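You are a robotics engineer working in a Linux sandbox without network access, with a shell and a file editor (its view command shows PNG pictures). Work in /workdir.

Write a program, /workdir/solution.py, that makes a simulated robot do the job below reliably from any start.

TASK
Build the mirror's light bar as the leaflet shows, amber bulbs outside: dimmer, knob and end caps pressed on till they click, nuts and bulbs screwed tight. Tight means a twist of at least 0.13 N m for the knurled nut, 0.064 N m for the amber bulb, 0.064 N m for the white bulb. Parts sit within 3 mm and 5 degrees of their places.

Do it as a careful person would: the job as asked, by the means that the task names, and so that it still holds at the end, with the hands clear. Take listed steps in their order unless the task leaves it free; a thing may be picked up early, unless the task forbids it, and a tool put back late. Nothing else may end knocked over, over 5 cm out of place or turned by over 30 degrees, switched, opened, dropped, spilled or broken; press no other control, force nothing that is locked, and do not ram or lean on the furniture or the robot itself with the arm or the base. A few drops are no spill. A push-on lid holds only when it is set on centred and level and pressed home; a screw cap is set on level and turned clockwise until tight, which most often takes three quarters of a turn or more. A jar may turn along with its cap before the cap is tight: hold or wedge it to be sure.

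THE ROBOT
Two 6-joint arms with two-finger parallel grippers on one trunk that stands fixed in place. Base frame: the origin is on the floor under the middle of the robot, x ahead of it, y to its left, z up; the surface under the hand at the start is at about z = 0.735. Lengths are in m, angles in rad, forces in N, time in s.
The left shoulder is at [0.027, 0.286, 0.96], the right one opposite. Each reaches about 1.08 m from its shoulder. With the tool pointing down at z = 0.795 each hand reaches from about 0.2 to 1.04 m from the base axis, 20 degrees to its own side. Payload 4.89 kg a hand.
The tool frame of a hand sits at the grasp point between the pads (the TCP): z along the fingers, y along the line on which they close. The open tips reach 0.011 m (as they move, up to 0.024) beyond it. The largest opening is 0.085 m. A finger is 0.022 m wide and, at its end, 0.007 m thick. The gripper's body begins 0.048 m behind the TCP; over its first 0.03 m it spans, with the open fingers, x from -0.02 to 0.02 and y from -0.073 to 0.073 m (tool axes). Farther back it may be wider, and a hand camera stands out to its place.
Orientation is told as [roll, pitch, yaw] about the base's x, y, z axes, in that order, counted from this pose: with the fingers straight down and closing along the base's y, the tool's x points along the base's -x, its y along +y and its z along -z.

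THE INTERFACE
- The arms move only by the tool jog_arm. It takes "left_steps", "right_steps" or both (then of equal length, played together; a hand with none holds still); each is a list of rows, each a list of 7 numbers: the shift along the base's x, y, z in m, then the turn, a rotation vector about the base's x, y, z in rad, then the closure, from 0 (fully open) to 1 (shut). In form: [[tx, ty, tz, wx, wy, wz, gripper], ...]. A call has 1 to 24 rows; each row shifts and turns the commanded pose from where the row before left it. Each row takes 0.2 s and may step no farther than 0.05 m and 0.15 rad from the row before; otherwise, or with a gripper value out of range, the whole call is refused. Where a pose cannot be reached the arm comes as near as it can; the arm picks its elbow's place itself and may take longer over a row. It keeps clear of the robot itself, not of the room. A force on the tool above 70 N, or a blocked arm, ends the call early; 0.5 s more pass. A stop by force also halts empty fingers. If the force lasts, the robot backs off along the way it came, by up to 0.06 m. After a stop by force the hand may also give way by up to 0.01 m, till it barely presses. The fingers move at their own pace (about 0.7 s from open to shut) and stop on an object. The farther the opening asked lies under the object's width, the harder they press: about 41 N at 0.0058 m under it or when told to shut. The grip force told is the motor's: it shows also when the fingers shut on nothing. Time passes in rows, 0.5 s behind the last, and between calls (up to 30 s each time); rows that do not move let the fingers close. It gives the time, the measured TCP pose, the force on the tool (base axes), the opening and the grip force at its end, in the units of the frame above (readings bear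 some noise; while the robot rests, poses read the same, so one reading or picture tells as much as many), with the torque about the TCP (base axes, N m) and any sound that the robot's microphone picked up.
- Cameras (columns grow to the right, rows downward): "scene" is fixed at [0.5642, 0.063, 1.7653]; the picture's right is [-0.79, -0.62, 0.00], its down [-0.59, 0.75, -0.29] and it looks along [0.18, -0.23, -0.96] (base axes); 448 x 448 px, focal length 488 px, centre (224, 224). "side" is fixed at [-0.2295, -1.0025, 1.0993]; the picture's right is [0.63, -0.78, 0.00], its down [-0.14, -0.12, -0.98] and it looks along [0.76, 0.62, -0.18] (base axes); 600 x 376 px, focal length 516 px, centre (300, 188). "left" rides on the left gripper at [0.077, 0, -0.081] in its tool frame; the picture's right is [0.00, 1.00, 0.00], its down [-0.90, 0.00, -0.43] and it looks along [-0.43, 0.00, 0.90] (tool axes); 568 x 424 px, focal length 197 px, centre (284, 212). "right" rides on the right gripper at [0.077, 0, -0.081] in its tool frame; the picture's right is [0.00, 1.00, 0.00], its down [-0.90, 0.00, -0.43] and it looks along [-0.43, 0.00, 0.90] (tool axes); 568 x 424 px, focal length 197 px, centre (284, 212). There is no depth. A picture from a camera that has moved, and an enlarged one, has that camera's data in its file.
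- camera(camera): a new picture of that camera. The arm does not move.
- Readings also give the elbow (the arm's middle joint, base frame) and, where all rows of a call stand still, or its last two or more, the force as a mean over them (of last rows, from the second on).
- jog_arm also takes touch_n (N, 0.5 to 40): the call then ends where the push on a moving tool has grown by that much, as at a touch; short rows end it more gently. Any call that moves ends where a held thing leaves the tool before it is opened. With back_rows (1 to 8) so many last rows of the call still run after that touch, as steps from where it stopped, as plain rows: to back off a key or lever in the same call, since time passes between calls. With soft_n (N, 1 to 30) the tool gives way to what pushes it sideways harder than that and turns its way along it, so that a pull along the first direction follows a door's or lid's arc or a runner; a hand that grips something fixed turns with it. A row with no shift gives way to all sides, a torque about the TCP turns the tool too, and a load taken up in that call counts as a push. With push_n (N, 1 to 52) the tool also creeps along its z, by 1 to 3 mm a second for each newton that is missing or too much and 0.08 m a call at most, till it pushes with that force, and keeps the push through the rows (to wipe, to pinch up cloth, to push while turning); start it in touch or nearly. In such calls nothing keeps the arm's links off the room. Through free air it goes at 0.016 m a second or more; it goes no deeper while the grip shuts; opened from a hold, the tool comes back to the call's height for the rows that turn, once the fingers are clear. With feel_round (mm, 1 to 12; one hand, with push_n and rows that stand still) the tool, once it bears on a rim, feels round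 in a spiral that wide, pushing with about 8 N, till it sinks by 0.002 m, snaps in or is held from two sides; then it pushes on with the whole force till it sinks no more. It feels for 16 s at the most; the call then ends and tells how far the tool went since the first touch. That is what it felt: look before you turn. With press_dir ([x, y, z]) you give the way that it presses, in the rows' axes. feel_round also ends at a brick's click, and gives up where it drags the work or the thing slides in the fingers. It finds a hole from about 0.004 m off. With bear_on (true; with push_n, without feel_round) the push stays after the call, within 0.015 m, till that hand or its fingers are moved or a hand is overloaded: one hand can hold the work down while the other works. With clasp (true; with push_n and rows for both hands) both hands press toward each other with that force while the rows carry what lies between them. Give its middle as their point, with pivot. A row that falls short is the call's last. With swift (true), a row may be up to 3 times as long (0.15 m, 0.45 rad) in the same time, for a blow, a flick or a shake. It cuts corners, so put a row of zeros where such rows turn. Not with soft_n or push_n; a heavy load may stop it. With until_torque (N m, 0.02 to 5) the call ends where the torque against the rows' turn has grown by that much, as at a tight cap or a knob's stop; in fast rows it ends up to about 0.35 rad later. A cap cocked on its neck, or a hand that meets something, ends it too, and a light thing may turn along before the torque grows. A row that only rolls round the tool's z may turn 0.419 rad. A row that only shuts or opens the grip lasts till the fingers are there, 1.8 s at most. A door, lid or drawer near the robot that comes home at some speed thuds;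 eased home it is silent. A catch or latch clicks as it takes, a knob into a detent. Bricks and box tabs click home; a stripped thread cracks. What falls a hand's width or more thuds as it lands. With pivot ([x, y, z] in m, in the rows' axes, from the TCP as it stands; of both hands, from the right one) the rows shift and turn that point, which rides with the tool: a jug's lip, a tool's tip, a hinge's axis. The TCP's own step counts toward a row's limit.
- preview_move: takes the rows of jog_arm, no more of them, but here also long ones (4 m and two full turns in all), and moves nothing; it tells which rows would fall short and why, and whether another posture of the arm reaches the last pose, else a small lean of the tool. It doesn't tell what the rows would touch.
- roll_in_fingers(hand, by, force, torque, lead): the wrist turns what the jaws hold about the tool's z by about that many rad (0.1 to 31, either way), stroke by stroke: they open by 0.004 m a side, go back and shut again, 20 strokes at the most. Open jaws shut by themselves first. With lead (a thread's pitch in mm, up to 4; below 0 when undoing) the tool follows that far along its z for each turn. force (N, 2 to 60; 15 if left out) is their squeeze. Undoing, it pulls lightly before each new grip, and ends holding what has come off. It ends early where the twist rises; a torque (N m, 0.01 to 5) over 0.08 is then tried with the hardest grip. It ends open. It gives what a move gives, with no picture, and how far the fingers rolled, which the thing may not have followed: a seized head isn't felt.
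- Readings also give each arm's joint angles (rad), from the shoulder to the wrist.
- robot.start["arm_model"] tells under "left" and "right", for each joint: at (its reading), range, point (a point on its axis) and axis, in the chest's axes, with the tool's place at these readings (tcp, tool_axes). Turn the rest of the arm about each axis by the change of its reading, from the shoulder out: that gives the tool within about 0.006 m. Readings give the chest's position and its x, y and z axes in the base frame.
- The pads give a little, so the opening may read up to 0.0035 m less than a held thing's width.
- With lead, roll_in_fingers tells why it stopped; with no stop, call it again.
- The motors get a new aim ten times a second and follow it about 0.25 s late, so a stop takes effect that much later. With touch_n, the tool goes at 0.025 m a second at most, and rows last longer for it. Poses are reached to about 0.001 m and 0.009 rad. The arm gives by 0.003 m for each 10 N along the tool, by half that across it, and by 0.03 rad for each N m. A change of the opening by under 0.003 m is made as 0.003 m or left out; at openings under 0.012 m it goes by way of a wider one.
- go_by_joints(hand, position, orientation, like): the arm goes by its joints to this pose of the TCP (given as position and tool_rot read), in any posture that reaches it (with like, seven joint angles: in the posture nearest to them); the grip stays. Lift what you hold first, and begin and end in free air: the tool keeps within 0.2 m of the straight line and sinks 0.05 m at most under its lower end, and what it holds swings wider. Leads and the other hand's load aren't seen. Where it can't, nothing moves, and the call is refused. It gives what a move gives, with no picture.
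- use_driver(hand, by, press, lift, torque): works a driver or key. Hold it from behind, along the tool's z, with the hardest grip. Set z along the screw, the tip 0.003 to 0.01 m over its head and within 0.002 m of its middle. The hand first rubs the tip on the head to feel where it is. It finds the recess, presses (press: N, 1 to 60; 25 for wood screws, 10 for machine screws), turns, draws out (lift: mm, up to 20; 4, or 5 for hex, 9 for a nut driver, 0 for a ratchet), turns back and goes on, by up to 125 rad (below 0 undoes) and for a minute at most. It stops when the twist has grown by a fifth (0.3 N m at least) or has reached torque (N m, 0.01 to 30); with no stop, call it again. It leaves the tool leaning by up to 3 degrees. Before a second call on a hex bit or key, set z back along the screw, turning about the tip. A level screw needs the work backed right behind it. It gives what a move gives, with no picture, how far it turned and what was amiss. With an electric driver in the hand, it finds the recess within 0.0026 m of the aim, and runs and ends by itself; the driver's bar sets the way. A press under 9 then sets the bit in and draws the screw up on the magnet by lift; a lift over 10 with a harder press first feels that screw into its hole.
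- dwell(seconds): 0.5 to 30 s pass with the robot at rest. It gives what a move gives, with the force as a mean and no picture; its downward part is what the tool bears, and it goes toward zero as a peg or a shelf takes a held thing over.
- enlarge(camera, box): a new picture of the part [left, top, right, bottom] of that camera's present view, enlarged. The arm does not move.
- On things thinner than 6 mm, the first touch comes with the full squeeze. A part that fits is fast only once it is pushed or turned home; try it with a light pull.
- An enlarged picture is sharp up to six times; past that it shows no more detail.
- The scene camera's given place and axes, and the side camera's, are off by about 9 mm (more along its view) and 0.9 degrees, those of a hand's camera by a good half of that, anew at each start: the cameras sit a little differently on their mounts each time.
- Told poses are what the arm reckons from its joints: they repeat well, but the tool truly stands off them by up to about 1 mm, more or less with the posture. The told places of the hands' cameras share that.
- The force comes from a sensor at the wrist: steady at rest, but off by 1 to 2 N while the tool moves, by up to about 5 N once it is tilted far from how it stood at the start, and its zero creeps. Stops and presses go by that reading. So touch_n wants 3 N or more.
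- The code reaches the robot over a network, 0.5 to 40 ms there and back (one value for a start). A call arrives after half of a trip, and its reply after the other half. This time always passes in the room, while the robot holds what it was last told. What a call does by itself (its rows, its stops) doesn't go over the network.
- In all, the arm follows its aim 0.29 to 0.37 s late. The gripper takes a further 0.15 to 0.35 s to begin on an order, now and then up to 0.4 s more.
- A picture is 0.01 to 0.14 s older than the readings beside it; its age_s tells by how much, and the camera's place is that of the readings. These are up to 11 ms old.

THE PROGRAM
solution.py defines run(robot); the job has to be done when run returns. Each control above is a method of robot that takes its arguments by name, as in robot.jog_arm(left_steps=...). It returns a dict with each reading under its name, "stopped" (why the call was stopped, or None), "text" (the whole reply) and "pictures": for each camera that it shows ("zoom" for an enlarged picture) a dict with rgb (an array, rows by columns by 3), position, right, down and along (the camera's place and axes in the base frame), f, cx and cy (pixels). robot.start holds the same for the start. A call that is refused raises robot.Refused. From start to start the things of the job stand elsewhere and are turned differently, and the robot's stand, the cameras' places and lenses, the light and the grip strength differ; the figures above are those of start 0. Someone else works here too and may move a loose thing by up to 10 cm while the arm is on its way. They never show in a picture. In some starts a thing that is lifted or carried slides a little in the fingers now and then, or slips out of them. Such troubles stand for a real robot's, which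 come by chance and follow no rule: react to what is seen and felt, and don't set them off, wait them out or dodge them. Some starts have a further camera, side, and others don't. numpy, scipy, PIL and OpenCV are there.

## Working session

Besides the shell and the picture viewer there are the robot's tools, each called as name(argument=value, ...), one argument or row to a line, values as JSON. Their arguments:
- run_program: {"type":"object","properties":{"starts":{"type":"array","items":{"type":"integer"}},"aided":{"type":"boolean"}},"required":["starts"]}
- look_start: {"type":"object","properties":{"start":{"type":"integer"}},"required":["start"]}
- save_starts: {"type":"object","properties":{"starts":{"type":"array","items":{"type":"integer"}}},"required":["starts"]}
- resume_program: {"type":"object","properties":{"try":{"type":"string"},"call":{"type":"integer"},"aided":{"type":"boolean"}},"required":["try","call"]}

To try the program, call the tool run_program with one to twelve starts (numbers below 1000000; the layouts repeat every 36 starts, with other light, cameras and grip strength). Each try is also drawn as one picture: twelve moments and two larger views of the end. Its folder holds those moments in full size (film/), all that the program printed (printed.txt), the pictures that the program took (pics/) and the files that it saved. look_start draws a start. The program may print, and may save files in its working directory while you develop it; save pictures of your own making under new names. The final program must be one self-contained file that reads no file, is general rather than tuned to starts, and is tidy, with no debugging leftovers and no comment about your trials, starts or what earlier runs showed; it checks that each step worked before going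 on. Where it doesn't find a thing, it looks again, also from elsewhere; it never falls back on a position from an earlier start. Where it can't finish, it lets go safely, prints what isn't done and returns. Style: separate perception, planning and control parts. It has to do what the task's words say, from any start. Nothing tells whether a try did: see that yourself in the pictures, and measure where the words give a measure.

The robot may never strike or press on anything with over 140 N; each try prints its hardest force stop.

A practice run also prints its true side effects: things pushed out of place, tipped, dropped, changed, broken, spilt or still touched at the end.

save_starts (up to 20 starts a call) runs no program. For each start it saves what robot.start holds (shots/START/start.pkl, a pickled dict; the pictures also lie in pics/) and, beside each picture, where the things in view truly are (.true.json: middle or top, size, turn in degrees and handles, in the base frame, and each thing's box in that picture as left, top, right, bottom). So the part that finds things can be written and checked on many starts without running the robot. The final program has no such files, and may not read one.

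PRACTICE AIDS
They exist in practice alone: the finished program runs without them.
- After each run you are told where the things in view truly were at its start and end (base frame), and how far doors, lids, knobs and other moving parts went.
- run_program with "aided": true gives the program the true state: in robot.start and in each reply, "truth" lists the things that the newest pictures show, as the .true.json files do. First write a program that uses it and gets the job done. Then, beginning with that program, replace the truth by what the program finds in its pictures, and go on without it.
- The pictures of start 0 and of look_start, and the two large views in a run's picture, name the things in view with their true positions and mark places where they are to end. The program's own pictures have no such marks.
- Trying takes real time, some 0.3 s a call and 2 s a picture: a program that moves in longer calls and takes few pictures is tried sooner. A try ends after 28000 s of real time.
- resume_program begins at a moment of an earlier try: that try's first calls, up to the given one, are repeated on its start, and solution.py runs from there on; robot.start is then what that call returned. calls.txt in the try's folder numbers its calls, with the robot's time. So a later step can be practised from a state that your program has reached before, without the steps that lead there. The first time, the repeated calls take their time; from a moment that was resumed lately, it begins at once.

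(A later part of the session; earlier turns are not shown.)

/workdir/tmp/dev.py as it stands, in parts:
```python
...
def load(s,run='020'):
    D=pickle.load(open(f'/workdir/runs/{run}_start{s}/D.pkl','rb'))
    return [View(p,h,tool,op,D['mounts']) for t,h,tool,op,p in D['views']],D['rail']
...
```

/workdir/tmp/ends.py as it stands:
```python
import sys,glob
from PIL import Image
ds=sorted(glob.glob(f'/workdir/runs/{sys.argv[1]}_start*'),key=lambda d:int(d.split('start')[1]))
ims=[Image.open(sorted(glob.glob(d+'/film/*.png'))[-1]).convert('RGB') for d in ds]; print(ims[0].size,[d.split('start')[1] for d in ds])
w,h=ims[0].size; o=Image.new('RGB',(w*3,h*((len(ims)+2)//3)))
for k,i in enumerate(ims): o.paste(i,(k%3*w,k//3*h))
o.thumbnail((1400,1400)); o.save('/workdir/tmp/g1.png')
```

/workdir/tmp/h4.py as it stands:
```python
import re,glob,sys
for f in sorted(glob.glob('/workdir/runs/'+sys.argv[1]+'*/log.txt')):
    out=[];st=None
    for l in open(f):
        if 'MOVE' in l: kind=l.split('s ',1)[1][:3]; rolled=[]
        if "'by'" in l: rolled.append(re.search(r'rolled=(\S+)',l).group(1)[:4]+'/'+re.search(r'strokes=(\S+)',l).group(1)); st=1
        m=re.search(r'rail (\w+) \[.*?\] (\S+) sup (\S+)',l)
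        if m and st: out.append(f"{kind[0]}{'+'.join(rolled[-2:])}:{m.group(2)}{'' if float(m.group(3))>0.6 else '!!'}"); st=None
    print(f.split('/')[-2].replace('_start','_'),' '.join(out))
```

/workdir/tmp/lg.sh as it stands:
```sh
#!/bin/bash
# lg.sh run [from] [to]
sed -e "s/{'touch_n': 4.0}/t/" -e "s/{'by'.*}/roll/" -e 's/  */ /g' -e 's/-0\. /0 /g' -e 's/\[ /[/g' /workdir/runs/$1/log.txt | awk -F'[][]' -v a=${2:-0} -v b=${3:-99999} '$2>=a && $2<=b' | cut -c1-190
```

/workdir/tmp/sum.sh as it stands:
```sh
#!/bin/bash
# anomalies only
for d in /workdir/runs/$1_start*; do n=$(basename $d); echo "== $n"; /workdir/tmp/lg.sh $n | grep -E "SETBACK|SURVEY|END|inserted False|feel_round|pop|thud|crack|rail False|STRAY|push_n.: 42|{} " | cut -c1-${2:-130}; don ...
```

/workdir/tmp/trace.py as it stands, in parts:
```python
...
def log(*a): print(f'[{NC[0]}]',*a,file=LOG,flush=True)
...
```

run_program(
  starts=[47,48,49,50,68,69],
)

```text
start 47: the program ran to its end; ended at 1904 s after 564 calls; force stops 0; side effects: none; picture: runs/034_start47/film.png
truly, at the start (base frame, m): lamp rail middle [0.71, -0.285, 0.77], turned -89.0 degrees; steel cover middle [0.845, -0.253, 0.748], turned -90.0 degrees; brass rosette middle [0.625, -0.107, 0.74], turned 91.0 degrees; lamp sleeve middle [0.562, -0.318, 0.746], turned 38.0 degrees; brass rosette middle [0.543, -0.085, 0.74], turned -15.0 degrees; lamp sleeve middle [0.686, -0.536, 0.746], turned 99.0 degrees; brass rosette middle [0.558, -0.248, 0.74], turned 1.0 degrees; lamp sleeve middle [0.535, -0.651, 0.746], turned -177.0 degrees; brass rosette middle [0.608, -0.549, 0.74], turned 160.0 degrees; lamp sleeve middle [0.621, -0.415, 0.746], turned 55.0 degrees; dimmer module middle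 [0.63, -0.202, 0.75], turned -36.0 degrees; knurled nut middle [0.543, -0.555, 0.743], turned 23.0 degrees; end cap middle [0.832, -0.022, 0.749], turned -72.0 degrees; knurled nut middle [0.561, -0.396, 0.743], turned 41.0 degrees; end cap middle [0.799, -0.507, 0.743], turned 12.0 degrees; dimmer knob middle [0.985, -0.537, 0.743], turned 125.0 degrees
truly, at the end (base frame, m): lamp rail middle [0.714, -0.287, 0.77], turned -89.0 degrees; steel cover middle [0.715, -0.287, 0.763], turned -89.0 degrees; brass rosette middle [0.713, -0.239, 0.781], turned 32.0 degrees; lamp sleeve middle [0.712, -0.144, 0.797], turned 30.0 degrees; brass rosette middle [0.713, -0.144, 0.781], turned 137.0 degrees; lamp sleeve middle [0.714, -0.334, 0.797], turned 84.0 degrees; brass rosette middle [0.715, -0.334, 0.781], turned 46.0 degrees; lamp sleeve middle [0.715, -0.429, 0.797], turned 138.0 degrees; brass rosette middle [0.715, -0.429, 0.781], turned 24.0 degrees; lamp sleeve middle [0.713, -0.239, 0.797], turned 57.0 degrees; dimmer module middle [0.715, -0.287, 0.77], turned 91.0 degrees; knurled nut middle [0.715, -0.382, 0.784], turned 21.0 degrees; end cap middle [0.712, -0.09, 0.764], turned 91.0 degrees; knurled nut middle [0.713, -0.192, 0.784], turned 157.0 degrees; end cap middle [0.716, -0.485, 0.764], turned 91.0 degrees; dimmer knob middle [0.715, -0.287, 0.787], turned -150.0 degrees
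Setback: the nut is not between the fingers.
The light bar is built.

start 48: the program ran to its end; ended at 1918 s after 591 calls; force stops 0; side effects: none; picture: runs/034_start48/film.png
truly, at the start (base frame, m): lamp rail middle [0.705, -0.11, 0.77], turned -90.0 degrees; steel cover middle [0.796, -0.13, 0.748], turned -94.0 degrees; brass rosette middle [0.529, 0.058, 0.74], turned 21.0 degrees; lamp sleeve middle [0.807, -0.36, 0.746], turned 57.0 degrees; brass rosette middle [0.605, 0.044, 0.74], turned -109.0 degrees; lamp sleeve middle [0.902, -0.236, 0.746], turned 84.0 degrees; brass rosette middle [0.556, -0.046, 0.74], turned -111.0 degrees; lamp sleeve middle [0.599, -0.371, 0.746], turned 130.0 degrees; brass rosette middle [0.617, -0.251, 0.74], turned 73.0 degrees; lamp sleeve middle [0.978, -0.427, 0.746], turned -42.0 degrees; dimmer module middle [0.714, -0.413, 0.75], turned -78.0 degrees; knurled nut middle [0.558, -0.449, 0.743], turned 112.0 degrees; end cap middle [0.902, -0.054, 0.743], turned -4.0 degrees; knurled nut middle [0.615, -0.459, 0.743], turned 139.0 degrees; end cap middle [0.523, -0.265, 0.743], turned -10.0 degrees; dimmer knob middle [0.741, -0.354, 0.743], turned 124.0 degrees
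truly, at the end (base frame, m): lamp rail middle [0.705, -0.109, 0.77], turned -90.0 degrees; steel cover middle [0.706, -0.109, 0.763], turned -90.0 degrees; brass rosette middle [0.704, 0.033, 0.781], turned 67.0 degrees; lamp sleeve middle [0.705, -0.061, 0.797], turned 85.0 degrees; brass rosette middle [0.705, -0.061, 0.781], turned -46.0 degrees; lamp sleeve middle [0.705, 0.034, 0.797], turned 38.0 degrees; brass rosette middle [0.706, -0.156, 0.781], turned -111.0 degrees; lamp sleeve middle [0.706, -0.156, 0.797], turned 72.0 degrees; brass rosette middle [0.705, -0.252, 0.781], turned -50.0 degrees; lamp sleeve middle [0.706, -0.251, 0.797], turned -46.0 degrees; dimmer module middle [0.706, -0.109, 0.77], turned 91.0 degrees; knurled nut middle [0.705, -0.014, 0.784], turned 97.0 degrees; end cap middle [0.704, 0.088, 0.764], turned -90.0 degrees; knurled nut middle [0.706, -0.204, 0.784], turned -91.0 degrees; end cap middle [0.706, -0.307, 0.764], turned 90.0 degrees; dimmer knob middle [0.706, -0.109, 0.787], turned -148.0 degrees
Setback: the dimmer is not where it was.
The light bar is built.

start 49: the program ran to its end; ended at 1830 s after 551 calls; force stops 0; side effects: none; picture: runs/034_start49/film.png
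truly, at the start (base frame, m): lamp rail middle [0.806, -0.228, 0.77], turned -83.0 degrees; steel cover middle [0.911, -0.23, 0.748], turned -90.0 degrees; brass rosette middle [0.693, 0.0, 0.74], turned -108.0 degrees; lamp sleeve middle [0.988, -0.512, 0.746], turned 22.0 degrees; brass rosette middle [0.63, -0.105, 0.74], turned -93.0 degrees; lamp sleeve middle [0.636, -0.494, 0.746], turned 170.0 degrees; brass rosette middle [0.65, -0.211, 0.74], turned 159.0 degrees; lamp sleeve middle [0.634, -0.359, 0.746], turned -63.0 degrees; brass rosette middle [0.702, -0.303, 0.74], turned 85.0 degrees; lamp sleeve middle [0.892, -0.493, 0.746], turned 61.0 degrees; dimmer module middle [0.612, -0.432, 0.75], turned 10.0 degrees; knurled nut middle [0.711, -0.242, 0.743], turned -71.0 degrees; end cap middle [0.98, -0.108, 0.743], turned 176.0 degrees; knurled nut middle [0.715, -0.459, 0.743], turned -132.0 degrees; end cap middle [0.978, -0.378, 0.743], turned -178.0 degrees; dimmer knob middle [0.661, -0.56, 0.743], turned 20.0 degrees
truly, at the end (base frame, m): lamp rail middle [0.807, -0.226, 0.77], turned -84.0 degrees; steel cover middle [0.807, -0.226, 0.763], turned -84.0 degrees; brass rosette middle [0.792, -0.085, 0.781], turned -102.0 degrees; lamp sleeve middle [0.822, -0.368, 0.797], turned -63.0 degrees; brass rosette middle [0.801, -0.179, 0.781], turned 156.0 degrees; lamp sleeve middle [0.812, -0.274, 0.797], turned -94.0 degrees; brass rosette middle [0.812, -0.274, 0.781], turned 152.0 degrees; lamp sleeve middle [0.791, -0.085, 0.797], turned 104.0 degrees; brass rosette middle [0.822, -0.368, 0.781], turned -73.0 degrees; lamp sleeve middle [0.802, -0.179, 0.797], turned 175.0 degrees; dimmer module middle [0.807, -0.226, 0.77], turned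 -84.0 degrees; knurled nut middle [0.797, -0.132, 0.784], turned 26.0 degrees; end cap middle [0.828, -0.423, 0.764], turned 96.0 degrees; knurled nut middle [0.817, -0.321, 0.784], turned -171.0 degrees; end cap middle [0.786, -0.03, 0.764], turned -84.0 degrees; dimmer knob middle [0.807, -0.226, 0.787], turned -32.0 degrees
The light bar is built.

start 50: the program ran to its end; ended at 1957 s after 588 calls; force stops 0; side effects: none; picture: runs/034_start50/film.png
truly, at the start (base frame, m): lamp rail middle [0.709, -0.053, 0.77], turned -89.0 degrees; steel cover middle [0.797, -0.083, 0.748], turned -89.0 degrees; brass rosette middle [0.546, 0.135, 0.74], turned -104.0 degrees; lamp sleeve middle [0.621, -0.242, 0.746], turned -158.0 degrees; brass rosette middle [0.539, -0.049, 0.74], turned -32.0 degrees; lamp sleeve middle [0.615, -0.006, 0.746], turned -78.0 degrees; brass rosette middle [0.622, 0.104, 0.74], turned 113.0 degrees; lamp sleeve middle [0.634, -0.129, 0.746], turned 118.0 degrees; brass rosette middle [0.561, -0.149, 0.74], turned -179.0 degrees; lamp sleeve middle [0.73, -0.353, 0.746], turned 48.0 degrees; dimmer module middle [0.643, -0.335, 0.75], turned 116.0 degrees; knurled nut middle [0.861, -0.041, 0.743], turned -65.0 degrees; end cap middle [0.715, 0.31, 0.743], turned -59.0 degrees; knurled nut middle [0.566, -0.384, 0.743], turned -6.0 degrees; end cap middle [0.933, -0.285, 0.743], turned 125.0 degrees; dimmer knob middle [0.823, -0.403, 0.743], turned 7.0 degrees
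truly, at the end (base frame, m): lamp rail middle [0.713, -0.056, 0.77], turned -89.0 degrees; steel cover middle [0.714, -0.057, 0.763], turned -89.0 degrees; brass rosette middle [0.712, 0.086, 0.781], turned 108.0 degrees; lamp sleeve middle [0.714, -0.103, 0.797], turned -101.0 degrees; brass rosette middle [0.713, -0.103, 0.781], turned -15.0 degrees; lamp sleeve middle [0.712, 0.086, 0.797], turned -62.0 degrees; brass rosette middle [0.713, -0.009, 0.781], turned 114.0 degrees; lamp sleeve middle [0.713, -0.009, 0.797], turned 102.0 degrees; brass rosette middle [0.714, -0.198, 0.781], turned 106.0 degrees; lamp sleeve middle [0.714, -0.199, 0.797], turned 17.0 degrees; dimmer module middle [0.714, -0.056, 0.77], turned 90.0 degrees; knurled nut middle [0.712, 0.039, 0.784], turned 55.0 degrees; end cap middle [0.711, 0.141, 0.764], turned -90.0 degrees; knurled nut middle [0.714, -0.151, 0.784], turned 108.0 degrees; end cap middle [0.715, -0.254, 0.764], turned -89.0 degrees; dimmer knob middle [0.714, -0.056, 0.787], turned 16.0 degrees
Setback: the rosette is not between the fingers.
The light bar is built.

start 68: the program ran to its end; ended at 1748 s after 507 calls; force stops 0; side effects: none; picture: runs/034_start68/film.png
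truly, at the start (base frame, m): lamp rail middle [0.823, -0.032, 0.77], turned -86.0 degrees; steel cover middle [0.92, -0.06, 0.748], turned -90.0 degrees; brass rosette middle [0.646, 0.076, 0.74], turned -106.0 degrees; lamp sleeve middle [0.733, -0.393, 0.746], turned -126.0 degrees; brass rosette middle [0.651, 0.003, 0.74], turned -11.0 degrees; lamp sleeve middle [0.725, -0.251, 0.746], turned -134.0 degrees; brass rosette middle [0.74, 0.04, 0.74], turned -177.0 degrees; lamp sleeve middle [0.863, -0.354, 0.746], turned 7.0 degrees; brass rosette middle [0.625, -0.089, 0.74], turned 119.0 degrees; lamp sleeve middle [0.652, -0.392, 0.746], turned -147.0 degrees; dimmer module middle [0.724, -0.029, 0.75], turned -128.0 degrees; knurled nut middle [0.738, -0.173, 0.743], turned -44.0 degrees; end cap middle [0.922, 0.158, 0.749], turned -95.0 degrees; knurled nut middle [0.728, -0.11, 0.743], turned -96.0 degrees; end cap middle [0.998, -0.39, 0.743], turned -1.0 degrees; dimmer knob middle [0.774, -0.325, 0.743], turned 149.0 degrees
truly, at the end (base frame, m): lamp rail middle [0.824, -0.033, 0.77], turned -86.0 degrees; steel cover middle [0.824, -0.032, 0.763], turned -86.0 degrees; brass rosette middle [0.815, 0.109, 0.781], turned -40.0 degrees; lamp sleeve middle [0.833, -0.175, 0.797], turned 37.0 degrees; brass rosette middle [0.826, -0.08, 0.781], turned -15.0 degrees; lamp sleeve middle [0.815, 0.109, 0.797], turned 155.0 degrees; brass rosette middle [0.821, 0.015, 0.781], turned -96.0 degrees; lamp sleeve middle [0.821, 0.015, 0.797], turned 68.0 degrees; brass rosette middle [0.833, -0.175, 0.781], turned 79.0 degrees; lamp sleeve middle [0.827, -0.08, 0.797], turned -39.0 degrees; dimmer module middle [0.824, -0.033, 0.77], turned 94.0 degrees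; knurled nut middle [0.83, -0.128, 0.784], turned 84.0 degrees; end cap middle [0.811, 0.164, 0.764], turned -87.0 degrees; knurled nut middle [0.818, 0.062, 0.784], turned -173.0 degrees; end cap middle [0.837, -0.23, 0.764], turned -86.0 degrees; dimmer knob middle [0.824, -0.033, 0.787], turned 49.0 degrees
The light bar is built.

start 69: the program ran to its end; ended at 1836 s after 521 calls; force stops 0; side effects: none; picture: runs/034_start69/film.png
truly, at the start (base frame, m): lamp rail middle [0.765, -0.012, 0.77], turned 86.0 degrees; steel cover middle [0.891, -0.062, 0.748], turned -80.0 degrees; brass rosette middle [0.611, 0.158, 0.74], turned -154.0 degrees; lamp sleeve middle [0.743, -0.267, 0.746], turned 34.0 degrees; brass rosette middle [0.673, 0.039, 0.74], turned 84.0 degrees; lamp sleeve middle [0.647, -0.241, 0.746], turned -107.0 degrees; brass rosette middle [0.583, 0.086, 0.74], turned -100.0 degrees; lamp sleeve middle [0.68, -0.104, 0.746], turned 127.0 degrees; brass rosette middle [0.567, -0.216, 0.74], turned 88.0 degrees; lamp sleeve middle [0.601, -0.139, 0.746], turned 136.0 degrees; dimmer module middle [0.578, 0.01, 0.75], turned -77.0 degrees; knurled nut middle [0.567, -0.448, 0.743], turned 61.0 degrees; end cap middle [0.996, 0.135, 0.743], turned -39.0 degrees; knurled nut middle [0.598, -0.296, 0.743], turned -22.0 degrees; end cap middle [0.925, -0.354, 0.743], turned 147.0 degrees; dimmer knob middle [0.865, -0.359, 0.743], turned 36.0 degrees
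truly, at the end (base frame, m): lamp rail middle [0.767, -0.012, 0.77], turned 86.0 degrees; steel cover middle [0.768, -0.012, 0.763], turned -94.0 degrees; brass rosette middle [0.777, 0.131, 0.781], turned -51.0 degrees; lamp sleeve middle [0.757, -0.154, 0.797], turned 0.0 degrees; brass rosette middle [0.764, -0.059, 0.781], turned -27.0 degrees; lamp sleeve middle [0.764, -0.058, 0.797], turned -65.0 degrees; brass rosette middle [0.771, 0.036, 0.781], turned -151.0 degrees; lamp sleeve middle [0.777, 0.131, 0.797], turned 156.0 degrees; brass rosette middle [0.757, -0.154, 0.781], turned -22.0 degrees; lamp sleeve middle [0.771, 0.036, 0.797], turned 90.0 degrees; dimmer module middle [0.767, -0.012, 0.77], turned 86.0 degrees; knurled nut middle [0.76, -0.107, 0.784], turned -145.0 degrees; end cap middle [0.781, 0.185, 0.764], turned 86.0 degrees; knurled nut middle [0.774, 0.083, 0.784], turned 77.0 degrees; end cap middle [0.753, -0.209, 0.764], turned 86.0 degrees; dimmer knob middle [0.767, -0.012, 0.787], turned -24.0 degrees
The light bar is built.
```

```bash
cd /workdir && tmp/sum.sh 034 150; python3 tmp/ends.py 034; python3 tmp/h4.py 034
```

```text
== 034_start47
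[40] SURVEY 350s [0.7098, -0.2849] 90.5 19 19 cov:0.93 rac:0.82 sle:0.96 sle:0.92 cap:0.92 nut:0.90 sle:0.89 nut:0.89 kno:0.87 ros:0.83 cap:0.81 amb:0
[126] r {} z 141.2 F [0.1 -0.9 -0.6] op 0.0111 thud the held thing left the tool stopped in row 8 (right hand)=the held thing left the tool; the comma
[126] SETBACK the nut is not between the fingers
[168] SURVEY 616s [0.7104, -0.2852] 90.5 16 16 rac:0.77 sle:0.96 sle:0.93 cap:0.93 kno:0.91 amb:0.86 ros:0.82 ros:0.81 whi:0.81 cap:0.79 ros:0.78 sle:
[448] rail False [0.1 0.9 -0.1] 0.1 sup 0.68 n 26 [1.35 0.54]
[564] END 1333s
== 034_start48
[39] SURVEY 353s [0.7046, -0.1096] 90.2 19 19 cov:0.96 rac:0.79 sle:0.99 kno:0.92 sle:0.92 whi:0.89 sle:0.89 cap:0.87 cap:0.86 sle:0.86 ros:0.81 amb:0
[49] SETBACK the dimmer is not where it was
[90] SURVEY 486s [0.7046, -0.1095] 90.2 19 19 cov:0.97 rac:0.79 sle:0.99 kno:0.94 cap:0.93 sle:0.93 sle:0.90 whi:0.87 cap:0.87 sle:0.86 ros:0.84 dim:0
[555] rail False [1.2 -0.6 -0.1] -0.33 sup 0.83 n 35 [0.8 0.35]
[591] END 1370s
== 034_start49
[40] SURVEY 365s [0.8067, -0.2275] 96.6 19 19 cov:0.91 rac:0.80 nut:0.96 cap:0.96 kno:0.96 sle:0.95 sle:0.93 nut:0.93 sle:0.91 sle:0.89 cap:0.85 whi:0
[264] r {'push_n': 42} z 84.2 F [-9.2 -0.9 42.1] op 0.0137 snap 
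[265] r {} z 84.7 F [1. 2.2 5.7] op 0.0096 the held thing left the tool stopped in row 2 (right hand)=the held thing left the tool; the commanded pose
[451] rail False [-0.5 -0.7 0. ] 0.53 sup 0.71 n 41 [0.25 0.53]
[551] END 1260s
== 034_start50
[39] SURVEY 356s [0.7089, -0.0532] 90.5 19 19 cov:0.98 rac:0.69 kno:0.99 sle:0.97 sle:0.97 cap:0.96 nut:0.95 sle:0.93 nut:0.88 cap:0.88 sle:0.85 whi:0
[185] rail False [-0.4 0 0 ] -0.04 sup 0.98 n 40 [2.38 0.35]
[237] rail False [-0.3 0.8 0. ] 0.13 sup 0.72 n 31 [2.33 0.32]
[286] SETBACK the rosette is not between the fingers
[328] SURVEY 831s [0.7119, -0.0544] 90.7 11 11 rac:0.74 sle:0.98 sle:0.95 sle:0.86 whi:0.85 sle:0.84 ros:0.83 ros:0.77 ros:0.73 whi:0.70 amb:0.64 amb:
[564] rail False [-0.5 -1.9 0.1] -0.15 sup 0.57 n 58 [0.23 0.42]
[588] END 1305s
== 034_start68
[39] SURVEY 369s [0.8232, -0.0316] 93.4 19 19 cov:0.95 rac:0.76 sle:0.99 kno:0.99 cap:0.97 sle:0.96 sle:0.95 sle:0.92 nut:0.89 nut:0.81 ros:0.79 ros:0
[164] rail False [0.3 -0.5 -0.1] 0.07 sup 0.92 n 46 [2.29 0.31]
[383] rail False [-0.2 0 0. ] -0.1 sup 0.52 n 39 [0.5 0.85]
[507] END 1224s
== 034_start69
[39] SURVEY 349s [0.7654, -0.0109] 86.3 19 19 cov:0.89 rac:0.61 kno:0.96 sle:0.95 cap:0.94 sle:0.93 cap:0.91 sle:0.90 nut:0.83 ros:0.83 ros:0.81 dim:0
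[198] rail False [-0.3 0.3 0. ] 0.09 sup 0.84 n 36 [3.01 0.44]
[236] rail False [0. 0. 0.] 0.0 sup 0.00 n 0 [12. 12.]
[428] rail False [-2.5 -2.1 0 ] 0.02 sup 0.57 n 120 [0.16 0.38]
[521] END 1247s
(640, 400) ['47', '48', '49', '50', '68', '69']
034_47 n0.50/1+0.12/2:-0.02 n0.50/1+0.12/2:-0.12 a0.50/1+0.12/2:0.25 w0.50/1+0.12/2:-0.14 a0.50/1+0.12/2:0.0 w0.50/1+0.12/2:0.11
034_48 n0.50/1+0.01/2:-0.14 n0.50/1+0.14/2:0.1 a0.50/1+0.15/2:-0.1 w0.50/1+0.15/2:-0.11 a0.50/1+0.15/2:-0.33 w0.50/1+0.15/2:0.01
034_49 n0.50/1+0.14/2:-0.0 n0.50/1+0.20/2:-0.14 w0.50/1+0.14/2:0.09 w0.50/1+0.14/2:-0.12 a0.50/1+0.14/2:0.89 a0.50/1+0.14/2:-0.21
034_50 n0.50/1+0.0/2:-0.19 n0.50/2+0.20/2:0.24 a0.50/1+0.14/2:-0.29 w0.50/1+0.14/2:0.18 w0.50/1+0.14/2:-0.01 a0.50/1+0.14/2:0.4
034_68 n0.50/1+0.14/2:-0.15 n0.50/1+0.14/2:0.41 a0.50/1+0.14/2:0.32 w0.50/1+0.14/2:-0.14 w0.50/1+0.14/2:0.27 a0.50/1+0.14/2:0.5
034_69 n0.50/1+0.12/2:0.08 n0.50/1+0.19/2:0.23 w0.50/1+0.12/2:0.02!! a0.50/1+0.12/2:-0.79 w0.50/1+0.12/2:0.57 a0.50/1+0.12/2:0.63
```

View /workdir/tmp/g1.png

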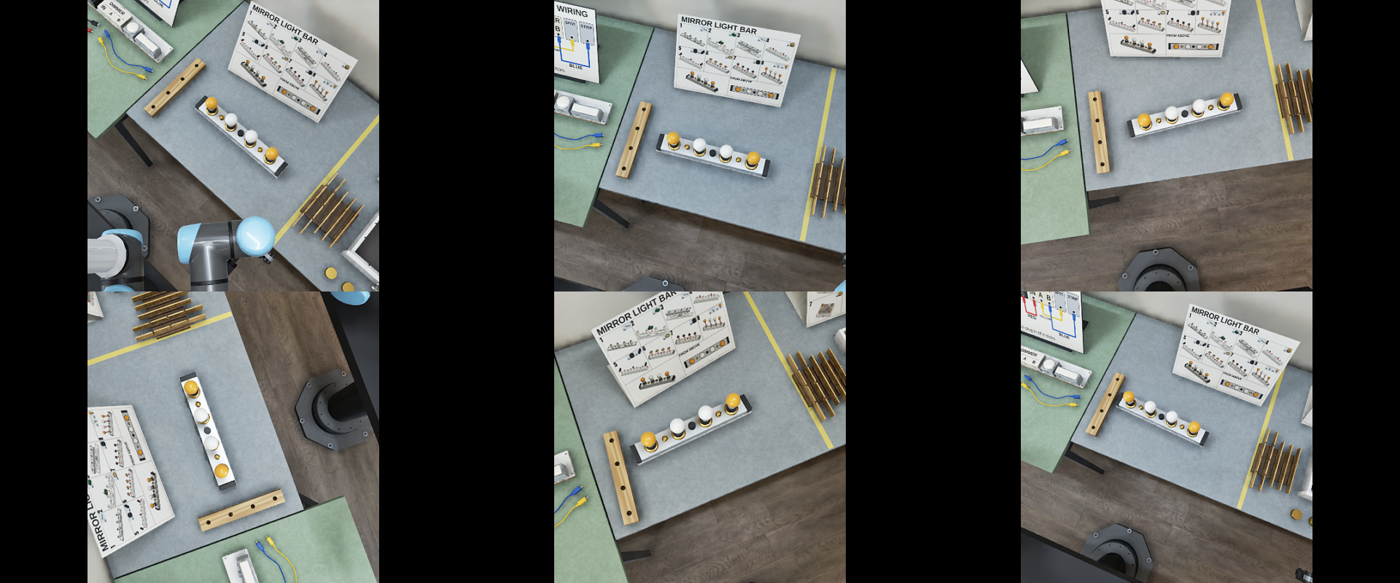

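```bash
cd /workdir && tmp/lg.sh 034_start47 118 128; echo; tmp/lg.sh 034_start49 250 270; echo; tmp/lg.sh 034_start50 274 288; echo; tmp/lg.sh 034_start50 100 160 | grep -E "roll|MOVE"; echo; tmp/lg.sh 034_start48 39 50
```

```text
[118] rail True [-0.5 0.3 0.2] -0.02 sup 0.88 n 59 [0.43 0.24]
[118] seated? [0.1 -0.1 -0.3 -0.1 0. 0. ] 1.00
[118] MOVE 504s nut right at [0.561, -0.396] tilt 0,0 cost 0.1 -> the nut at +95 mm
[121] part nut [0.2 -0.7 0 0. 0 0.9] merit 0.73 sup 0.98
[123] r t z 27.8 F [0.4 -1.2 0. ] op 0.0327 
[123] feel err [-0.3 0.1 0.1 0 -0.2 0.1]
[123] grip err [-0.3 0.1 0.1 0 -0.2 0.1]
[124] opening -0.1 force 25.4
[126] r {} z 141.2 F [0.1 -0.9 -0.6] op 0.0111 thud the held thing left the tool stopped in row 8 (right hand)=the held thing left the tool; the commanded pose is now the measured one
[126] SETBACK the nut is not between the fingers

[250] r t z 80.3 F [-0.4 0.5 -1.6] op 0.024 TOUCH stopped in row 4 (right hand)=the force on the tool changed by as much as was asked; the commanded pose now lies on the row's line, as far a
[250] feel err [0.3 -0.1 12.8 0 0. 0. ]
[251] r {'push_n': 11} z 71.4 F [-0.7 0.2 11.7] op 0.024 
[252] eased z 71.6 [0.6 0.7 3.9]
[252] inserted True [0.3 0.1 1.1 0.4 0. 0. ]
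[253] r {'push_n': 12} z 71.4 F [-2. 0.3 11.8] op 0.024 
[255] eased z 71.6 [-0.7 0.3 2.4]
[256] r {'push_n': 26} z 65.3 F [-5.9 -1.5 26.4] op 0.0235 
[259] eased z 65.5 [1.6 -0.4 1.8]
[263] r t z 85.9 F [-0.3 0.8 0.6] op 0.0137 TOUCH stopped in row 5 (right hand)=the force on the tool changed by as much as was asked; the commanded pose now lies on the row's line, as far a
[263] feel err [0.1 0. 5.5 0 0. 0. ]
[264] r {'push_n': 42} z 84.2 F [-9.2 -0.9 42.1] op 0.0137 snap 
[265] r {} z 84.7 F [1. 2.2 5.7] op 0.0096 the held thing left the tool stopped in row 2 (right hand)=the held thing left the tool; the commanded pose is now the measured one
[266] eased z 84.7 [-0.8 2.7 3.1]

[275] r t z 62.9 F [-0.2 -1.3 -0.1] op 0.0452 TOUCH stopped in row 9 (right hand)=the force on the tool changed by as much as was asked; the commanded pose now lies on the row's line, as far
[275] feel err [-0.1 -0.2 2.7 0.2 0 -0.1]
[275] inserted True [-0.1 -0.2 -0.3 0.2 0 -0.1]
[279] rail True [0. -0.3 0.7] -0.01 sup 0.97 n 348 [0.08 0.1 ]
[279] seated? [0.1 0.5 0.4 -0.1 0.2 0. ] 0.81
[279] MOVE 745s rosette right at [0.56, -0.149] tilt 0,0 cost 0.4 -> the rosette at -142 mm
[283] part rosette [0.1 0.4 0.1 0. 0 1.1] merit 0.62 sup 0.36
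[285] r t z 22.2 F [-0.2 -0.6 -0.2] op 0.0605 
[285] feel err [0.9 0. 0.2 0.1 0. 0.1]
[285] grip err [0.9 0. 0.2 0.1 0. 0.1]
[286] SETBACK the rosette is not between the fingers

[114] r roll z 71.0 F [-0.6 -0.5 -0.7] op 0.0281 fingers rolled=19.548 strokes=7
[115] r roll z 68.7 F [-0.5 -0.7 -0.6] op 0.0281 fingers rolled=15.708 strokes=6
[116] r roll z 68.7 F [-0.6 -0.3 -0.3] op 0.0275 fingers rolled=1.379 strokes=2
[117] r roll z 68.6 F [-0.3 -0.8 -0.7] op 0.0288 fingers rolled=0.506 strokes=1
[118] r roll z 68.7 F [-1.1 -0.3 0.2] op 0.0288 fingers rolled=0.506 strokes=1
[119] r roll z 68.7 F [-0.6 -0.6 0. ] op 0.0281 the twist at the wrist rose to the torque asked for fingers rolled=0.0 strokes=2
[122] MOVE 519s nut right at [0.566, -0.384] tilt 0,0 cost 0.0 -> the nut at -95 mm
[136] r roll z 72.0 F [-0.5 -1.1 -0.7] op 0.0288 fingers rolled=19.722 strokes=7
[137] r roll z 70.6 F [-0.5 -0.7 -0.2] op 0.0281 fingers rolled=15.708 strokes=6
[138] r roll z 70.4 F [-0.3 -0.4 -0.5] op 0.0275 fingers rolled=1.204 strokes=2
[139] r roll z 70.4 F [-0.8 -0.8 -0.2] op 0.0288 fingers rolled=0.506 strokes=1
[140] r roll z 70.6 F [-0.1 0.1 -1.2] op 0.0288 fingers rolled=0.506 strokes=1
[141] r roll z 70.4 F [-0.9 -0.9 -0.9] op 0.0288 fingers rolled=0.506 strokes=2
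[142] r roll z 70.6 F [-0.6 -0.9 -1. ] op 0.0281 the twist at the wrist rose to the torque asked for fingers rolled=0.209 strokes=2
[145] MOVE 621s cap right at [0.715, 0.31] tilt 37,53 cost 5.8 -> [0.828, 0.034]
[160] MOVE 634s cap left at [0.828, 0.034] tilt 0,0 cost 1.2 -> the cap at +198 mm

[39] rail True [0. 0 -0.4] 0.0 sup 0.89 n 6352 [0.02 0.05]
[39] seated? [0.5 -0.7 0.1 0.1 0.2 0. ] 0.07
[39] SURVEY 353s [0.7046, -0.1096] 90.2 19 19 cov:0.96 rac:0.79 sle:0.99 kno:0.92 sle:0.92 whi:0.89 sle:0.89 cap:0.87 cap:0.86 sle:0.86 ros:0.81 amb:0.78 dim:0.77 nut:0.76 ros:0.76 ros:0.76 
[39] MOVE 355s dimmer right at [0.725, -0.41] tilt 45,45 cost 3.4 -> [0.596, -0.14]
[42] part dimmer [-3.8 -2.4 0 0. 0 4.7] merit 0.00 sup 0.08
[42] part dimmer [-3.9 -3.3 -0.1 0 0 -2.1] merit 0.00 sup 0.00
[44] part dimmer [0. 0. 0. 0. 0. 0.] merit 0.00 sup 0.00
[44] part dimmer [0.6 -1.7 0. 0 0. 1.3] merit 0.00 sup 0.12
[46] part dimmer [0. 0. 0. 0. 0. 0.] merit 0.00 sup 0.00
[46] part dimmer [0. 0. 0. 0. 0. 0.] merit 0.00 sup 0.00
[49] part dimmer [0. 0. 0. 0. 0. 0.] merit 0.00 sup 0.00
[49] part dimmer [0.5 -0.4 0 0 0 -2.9] merit 0.00 sup 0.00
[49] SETBACK the dimmer is not where it was
```

```bash
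cd /workdir && tmp/lg.sh 034_start50 286 345 | grep -v "^\[3[0-2][0-9]\] part" | head -30; ls runs/034_start50 | head; grep -n "" runs/034_start50/calls.txt | sed -n 283,290p | cut -c1-260; cat tmp/v.py
```

```text
[286] SETBACK the rosette is not between the fingers
[311] rail True [-0.4 0.3 0.2] 0.06 sup 0.80 n 1315 [0.08 0.1 ]
[328] rail True [0.3 0 0.2] -0.0 sup 0.84 n 3155 [0.04 0.05]
[328] seated? [0.3 -0.4 8.6 0.3 0. 0 ] 0.16
[328] seated? [0.5 -1.2 -0.2 0.2 0.1 0. ] 0.12
[328] seated? [-0.1 0.3 -0.6 0 0 0. ] 0.11
[328] SURVEY 831s [0.7119, -0.0544] 90.7 11 11 rac:0.74 sle:0.98 sle:0.95 sle:0.86 whi:0.85 sle:0.84 ros:0.83 ros:0.77 ros:0.73 whi:0.70 amb:0.64 amb:0.54
[328] MOVE 833s rosette left at [0.546, 0.135] tilt 0,0 cost 0.6 -> the rosette at +142 mm
[332] part rosette [0.5 -0.3 0. 0 0. -2.2] merit 0.70 sup 0.93
[334] l t z 22.2 F [0.5 -0.1 -0.5] op 0.0599 
[334] feel err [0.5 -0.6 0.3 0.2 -0.3 0 ]
[334] grip err [0.5 -0.6 0.3 0.2 -0.3 0 ]
[335] opening -1.2 force 23.0
[338] held rosette fit [0.6 -0.8 -0.4 0.1 -0.4 0 ] sup 0.81 n 122 spread [0.4 0.1 0.6 0.5 0.8 0.6]
[338] rail True [0.2 -0.2 -0.1] -0.07 sup 0.66 n 101 [0.42 0.14]
[340] held rosette fit [0.5 -0.8 -0.5 0.2 -0.1 0. ] sup 0.88 n 134 spread [0.4 0.1 0.6 0.5 0.8 0.6]
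[342] l t z 63.3 F [0.4 -0.1 0.6] op 0.0448 TOUCH stopped in row 9 (left hand)=the force on the tool changed by as much as was asked; the commanded pose now lies on the row's line, as far al
[342] feel err [0.1 -0.2 3.3 -0.3 -0.3 0.2]
[342] inserted True [0.2 -0.3 0.3 -0.3 -0.3 0.2]
D.pkl
calls.txt
film
film.png
log.txt
pics
printed.txt
solution.py
283:283 912.6 s enlarge
284:284 914.5 s jog_arm
285:285 917.4 s jog_arm
286:286 919.1 s jog_arm
287:287 920.5 s jog_arm
288:288 922.2 s jog_arm
289:289 924.1 s jog_arm
290:290 925.8 s jog_arm
exec(open('/workdir/tmp/dev.py').read())
D,view=loadrun(sys.argv[1]); ns=list(map(int,sys.argv[2:]))
grid([overlay(D,view(n)) for n in ns],3 if len(ns)>4 else 2,sc=0.85 if len(ns)>4 else 1)
```

```bash
cd /workdir && tmp/lg.sh 034_start50 328 400 | grep MOVE; python3 - <<'E'
import pickle
D=pickle.load(open('runs/034_start50/D.pkl','rb'))
for n in sorted(D['states']):
    if 270<n<400:
        print(n,[(k,p[:3,3].round(4).tolist(),p[2,2].round(2)) for k,p,m,e in D['states'][n]['loose'] if k=='rosette'])
E
python3 tmp/v.py 034_start50 283
```

```text
[328] MOVE 833s rosette left at [0.546, 0.135] tilt 0,0 cost 0.6 -> the rosette at +142 mm
[346] MOVE 854s rosette right at [0.596, -0.067] tilt 0,0 cost 0.2 -> the rosette at -142 mm
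[364] MOVE 871s rosette left at [0.538, -0.049] tilt 0,0 cost 0.6 -> the rosette at -48 mm
[382] MOVE 886s sleeve right at [0.615, -0.007] tilt 0,0 cost 0.0 -> the sleeve at +142 mm
279 [('rosette', [0.5601, -0.1486, 0.7351], np.float64(1.0)), ('rosette', [0.5464, 0.1347, 0.735], np.float64(1.0)), ('rosette', [0.54, -0.0487, 0.7348], np.float64(1.0))]
286 [('rosette', [0.5602, -0.1482, 0.7352], np.float64(1.0)), ('rosette', [0.5464, 0.1347, 0.735], np.float64(1.0)), ('rosette', [0.54, -0.0487, 0.7348], np.float64(1.0))]
346 [('rosette', [0.5957, -0.0674, 0.7345], np.float64(1.0)), ('rosette', [0.5383, -0.0488, 0.7352], np.float64(1.0))]
364 [('rosette', [0.5383, -0.0488, 0.7352], np.float64(1.0))]
382 []
```

View /workdir/tmp/g1.png

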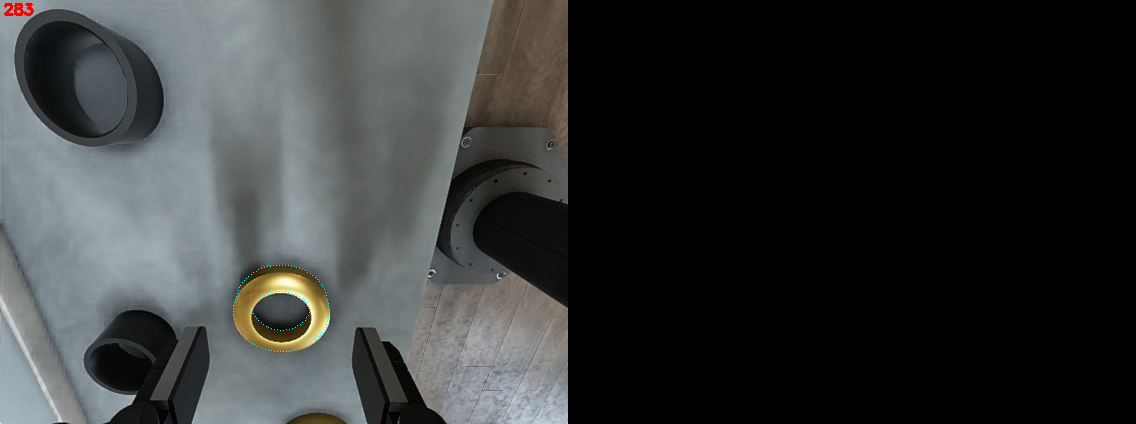

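```bash
cd /workdir && python3 - <<'E'
import glob,re,collections
C=collections.Counter(); heard=collections.Counter()
for f in sorted(glob.glob('runs/0[2-3]*_start*/log.txt')):
    L=open(f).read().split('\n'); cur=None
    def close():
        if cur:
            txt='\n'.join(cur); kind=re.search(r'-> the (\w+)',cur[0]).group(1)
            done='seated?' in txt.split('SETBACK')[0] and 'SETBACK' not in txt
            cl=[l for l in cur if re.search(r' (snap|click)',l)]
            how=re.search(r"\{.*?\}",cl[0]).group(0) if cl else None
            if 'grip err' in txt:
                C[(kind,done,how)]+=1
                if done and not cl: print(f,cur[0])
                if cl and not done: print('click then setback',f,cur[0],[l for l in cur if 'SETBACK' in l][:1])
    for l in L:
        for m in re.findall(r'op [\d.]+ ([a-z, ]*?(?:snap|click|pop|thud|crack|clack|clink))',l): heard[m]+=1
        if ' MOVE ' in l:
            close(); cur=[l] if re.search(r'-> the (dimmer|knob|cap)',l) else None
        elif cur: cur.append(l)
    close()
for k,v in sorted(C.items(),key=str): print(k,v)
print(heard)
E
```

```text
click then setback runs/021_start0/log.txt [54] MOVE 107s dimmer right at [0.712, -0.2] tilt 0,0 cost 0.1 -> the dimmer at +0 mm []
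click then setback runs/021_start0/log.txt [230] MOVE 581s cap right at [0.658, -0.05] tilt 0,0 cost 1.2 -> the cap at +198 mm []
click then setback runs/021_start0/log.txt [265] MOVE 631s knob right at [0.698, -0.426] tilt 0,0 cost 0.0 -> the knob at +0 mm []
click then setback runs/021_start0/log.txt [283] MOVE 653s cap right at [0.696, -0.212] tilt 0,0 cost 1.2 -> the cap at -198 mm []
click then setback runs/027_start17/log.txt [173] MOVE 453s knob right at [0.606, -0.601] tilt 0,0 cost 0.0 -> the knob at +0 mm ['[194] SETBACK no way is found to bring the cap at +198 mm']
('cap', False, "{'push_n': 24, 'feel_round': 3}") 1
('cap', False, "{'push_n': 24}") 1
('cap', False, None) 7
('cap', True, "{'push_n': 11, 'feel_round': 3}") 2
('cap', True, "{'push_n': 11}") 29
('cap', True, "{'push_n': 12}") 16
('cap', True, "{'push_n': 26}") 35
('cap', True, "{'push_n': 42}") 1
('cap', True, "{'touch_n': 4.0}") 3
('cap', True, '{}') 1
('dimmer', False, "{'push_n': 24}") 1
('dimmer', False, None) 1
('dimmer', True, "{'push_n': 26, 'feel_round': 3}") 1
('dimmer', True, "{'push_n': 26}") 44
('knob', False, "{'push_n': 24}") 1
('knob', False, "{'push_n': 26}") 1
('knob', True, "{'push_n': 26}") 41
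('knob', True, "{'push_n': 42}") 2
('knob', True, "{'push_n': 44}") 1
Counter({'snap': 180, ' snap': 3, 'pop': 3, ' pop': 1, 'thud': 1})
```

```bash
cd /workdir && grep -E " pop" runs/0[2-3]*_start*/log.txt | cut -c1-170; echo; grep -E "SETBACK" runs/02[6-9]*_start*/log.txt runs/03*_start*/log.txt | cut -c1-140; grep -h "thud" runs/03*_start*/log.txt | cut -c1-100
```

```text
runs/021_start0/log.txt:[247]     r {} z 40.8 F [0.1 1.6 4.9] op 0.058  pop
runs/025_start16/log.txt:[439]     r {} z 34.4 F [-3.5  2.8 11.8] op 0.058 pop 
runs/028_start27/log.txt:[203]     r {} z 34.3 F [-0.3  2.3 11.9] op 0.0581 pop 
runs/031_start30/log.txt:[222]     r {} z 39.7 F [ 0.1 -0.6  0.3] op 0.0581 pop 

runs/026_start10/log.txt:[167] SETBACK the cap is not where it was
runs/026_start15/log.txt:[139] SETBACK a place is out of reach
runs/026_start15/log.txt:[184] SETBACK a place is out of reach
runs/026_start21/log.txt:[114] SETBACK the nut is not where it was
runs/026_start21/log.txt:[265] SETBACK the cap is not where it was
runs/027_start17/log.txt:[194] SETBACK no way is found to bring the cap at +198 mm
runs/027_start18/log.txt:[325] SETBACK the rosette is not between the fingers
runs/027_start20/log.txt:[444] SETBACK the rail is not where it was
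runs/027_start22/log.txt:[388] SETBACK no way is found to bring the sleeve at +142 mm
runs/028_start24/log.txt:[253] SETBACK the rosette is not between the fingers
runs/028_start25/log.txt:[46] SETBACK the dimmer is not where it was
runs/028_start25/log.txt:[111] SETBACK the dimmer is not between the fingers
runs/028_start27/log.txt:[240] SETBACK the rosette is not between the fingers
runs/028_start27/log.txt:[345] SETBACK the rosette is not between the fingers
runs/028_start27/log.txt:[430] SETBACK the rosette is not between the fingers
runs/028_start27/log.txt:[472] SETBACK no way is found to bring the rosette at -142 mm
runs/028_start27/log.txt:[510] SETBACK no way is found to bring the rosette at -142 mm
runs/028_start27/log.txt:[555] SETBACK the rosette is not where it was
runs/028_start28/log.txt:[461] SETBACK no way is found to bring the amber bulb at +142 mm
runs/028_start29/log.txt:[431] SETBACK no way is found to bring the amber bulb at -142 mm
runs/031_start2/log.txt:[314] SETBACK the sleeve is not where it was
runs/031_start27/log.txt:[84] SETBACK the cover is not between the fingers
runs/031_start30/log.txt:[438] SETBACK the rail is not where it was
runs/031_start30/log.txt:[534] SETBACK the rail is not where it was
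runs/031_start30/log.txt:[623] SETBACK the rail is not where it was
runs/031_start30/log.txt:[655] SETBACK the rail is not to be seen
runs/031_start30/log.txt:[677] SETBACK the rail is not to be seen
runs/031_start30/log.txt:[700] SETBACK the rail is not to be seen
runs/031_start30/log.txt:[723] SETBACK the rail is not to be seen
runs/031_start31/log.txt:[449] SETBACK the white bulb at +48 mm is not seen in its place
runs/031_start35/log.txt:[423] SETBACK the rail is not where it was
runs/033_start3/log.txt:[385] SETBACK the amber bulb is not between the fingers
runs/033_start6/log.txt:[212] SETBACK the cap is not where it was
runs/033_start7/log.txt:[209] SETBACK the knob is not where it was
runs/033_start8/log.txt:[440] SETBACK the amber bulb is not between the fingers
runs/033_start8/log.txt:[616] SETBACK the white bulb is not between the fingers
runs/033_start9/log.txt:[453] SETBACK the amber bulb is not where it was
runs/034_start47/log.txt:[126] SETBACK the nut is not between the fingers
runs/034_start48/log.txt:[49] SETBACK the dimmer is not where it was
runs/034_start50/log.txt:[286] SETBACK the rosette is not between the fingers
[126]     r {} z 141.2 F [ 0.1 -0.9 -0.6] op 0.0111 thud the held thing left the tool stopped in row
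```

```bash
cd /workdir && tmp/lg.sh 028_start27 192 218; echo; tmp/lg.sh 031_start30 212 236
```

```text
[194] held cap fit [-0.4 0.3 3. -0.2 -1.1 0. ] sup 0.82 n 85 spread [0.5 0.3 0.6 0.5 1.3 0.4]
[194] rail True [-2.2 -0.8 -0.2] -0.11 sup 0.96 n 109 [0.58 0.11]
[196] held cap fit [0 0.2 0. 0 -0.2 0 ] sup 0.75 n 80 spread [0.5 0.3 0.6 0.5 1.3 0.4]
[198] r t z 59.6 F [-0.5 0.1 0.4] op 0.0581 
[198] feel err [0.3 -0.3 -0.7 -0.1 0.3 0.3]
[200] r t z 43.8 F [0.8 0.6 1.8] op 0.0581 TOUCH stopped in row 5 (right hand)=the force on the tool changed by as much as was asked; the commanded pose now lies on the row's line, as far al
[200] feel err [-0.2 0 3.5 0.1 0. -0.1]
[200] inserted True [-0.2 0. 0.5 0.1 0. -0.1]
[201] r {'push_n': 26} z 34.3 F [-6.4 -0.4 20.2] op 0.0581 snap 
[202] r {'push_n': 26} z 34.3 F [-4.1 0.1 24.9] op 0.0581 
[203] r {} z 34.3 F [-0.3 2.3 11.9] op 0.0581 pop 
[205] eased z 34.4 [-1.2 2.3 3.4]
[206] r {} z 33.3 F [-0.8 1.3 -0.1] op 0.0651 snap 
[209] rail True [0.2 -0.5 0.1] 0.18 sup 0.94 n 84 [0.59 0.1 ]
[209] seated? [0 -0.2 -0.8 0.1 0.2 -0.1] 0.58
[209] MOVE 562s knob right at [0.9, -0.406] tilt 0,0 cost 0.0 -> the knob at +0 mm
[213] part knob [-0.5 0.2 -0.1 0. 0 0.4] merit 0.67 sup 0.90
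[215] r t z 27.2 F [-0.9 0.2 0.5] op 0.0381 
[215] feel err [0.3 -0.7 -0.1 -0.4 -0.4 0.2]
[215] grip err [0.3 -0.7 -0.1 -0.4 -0.4 0.2]
[216] opening -0.6 force 20.3

[212] held cap fit [-0.7 0.1 0.4 0. -1.5 0 ] sup 0.76 n 82 spread [0.6 0.5 0.7 0.4 1.3 0.4]
[212] rail True [3.1 -0.9 -0.5] -0.43 sup 0.99 n 110 [0.51 0.1 ]
[214] held cap fit [-0.7 0. 0.4 0.1 -1.7 -0.1] sup 0.92 n 99 spread [0.6 0.5 0.7 0.4 1.2 0.4]
[216] r t z 56.4 F [-0.3 -0.5 0.2] op 0.0581 
[216] feel err [0.4 -0.4 0.1 0 0 -0.1]
[218] r t z 50.2 F [-1.4 -0.8 1.4] op 0.0581 TOUCH stopped in row 3 (right hand)=the force on the tool changed by as much as was asked; the commanded pose now lies on the row's line, as far 
[218] feel err [0.2 -0.3 13.9 0. 0.2 0.4]
[219] r {'push_n': 11} z 40.9 F [-1.3 0. 3.6] op 0.0581 
[220] r {'push_n': 11} z 39.7 F [-2.5 -0.4 9.4] op 0.0581 snap 
[222] r {} z 39.7 F [0.1 -0.6 0.3] op 0.0581 pop 
[222] eased z 39.7 [0.1 -0.6 0.3]
[222] inserted True [0.1 0.5 0.4 0. 0.1 0 ]
[223] r {'push_n': 12} z 39.7 F [-2.4 1.8 11.5] op 0.0581 snap 
[225] eased z 39.8 [-0.5 -0.6 2.8]
[229] rail True [-0.2 0. -0.1] 0.48 sup 0.81 n 72 [0.52 0.1 ]
[229] seated? [-0.1 0.1 -0.4 0 0 0 ] 0.92
[229] MOVE 677s knob right at [0.883, -0.376] tilt 0,0 cost 0.0 -> the knob at +0 mm
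[233] part knob [-0.8 0.7 -0.1 0. 0 -0.3] merit 0.67 sup 0.90
[235] r t z 27.4 F [-0.1 -0.1 0.8] op 0.0375 
[235] feel err [-0.3 0.1 0.1 -0.2 0 0.2]
[235] grip err [-0.3 0.1 0.1 -0.2 0 0.2]
[236] opening 0.0 force 42.0
```

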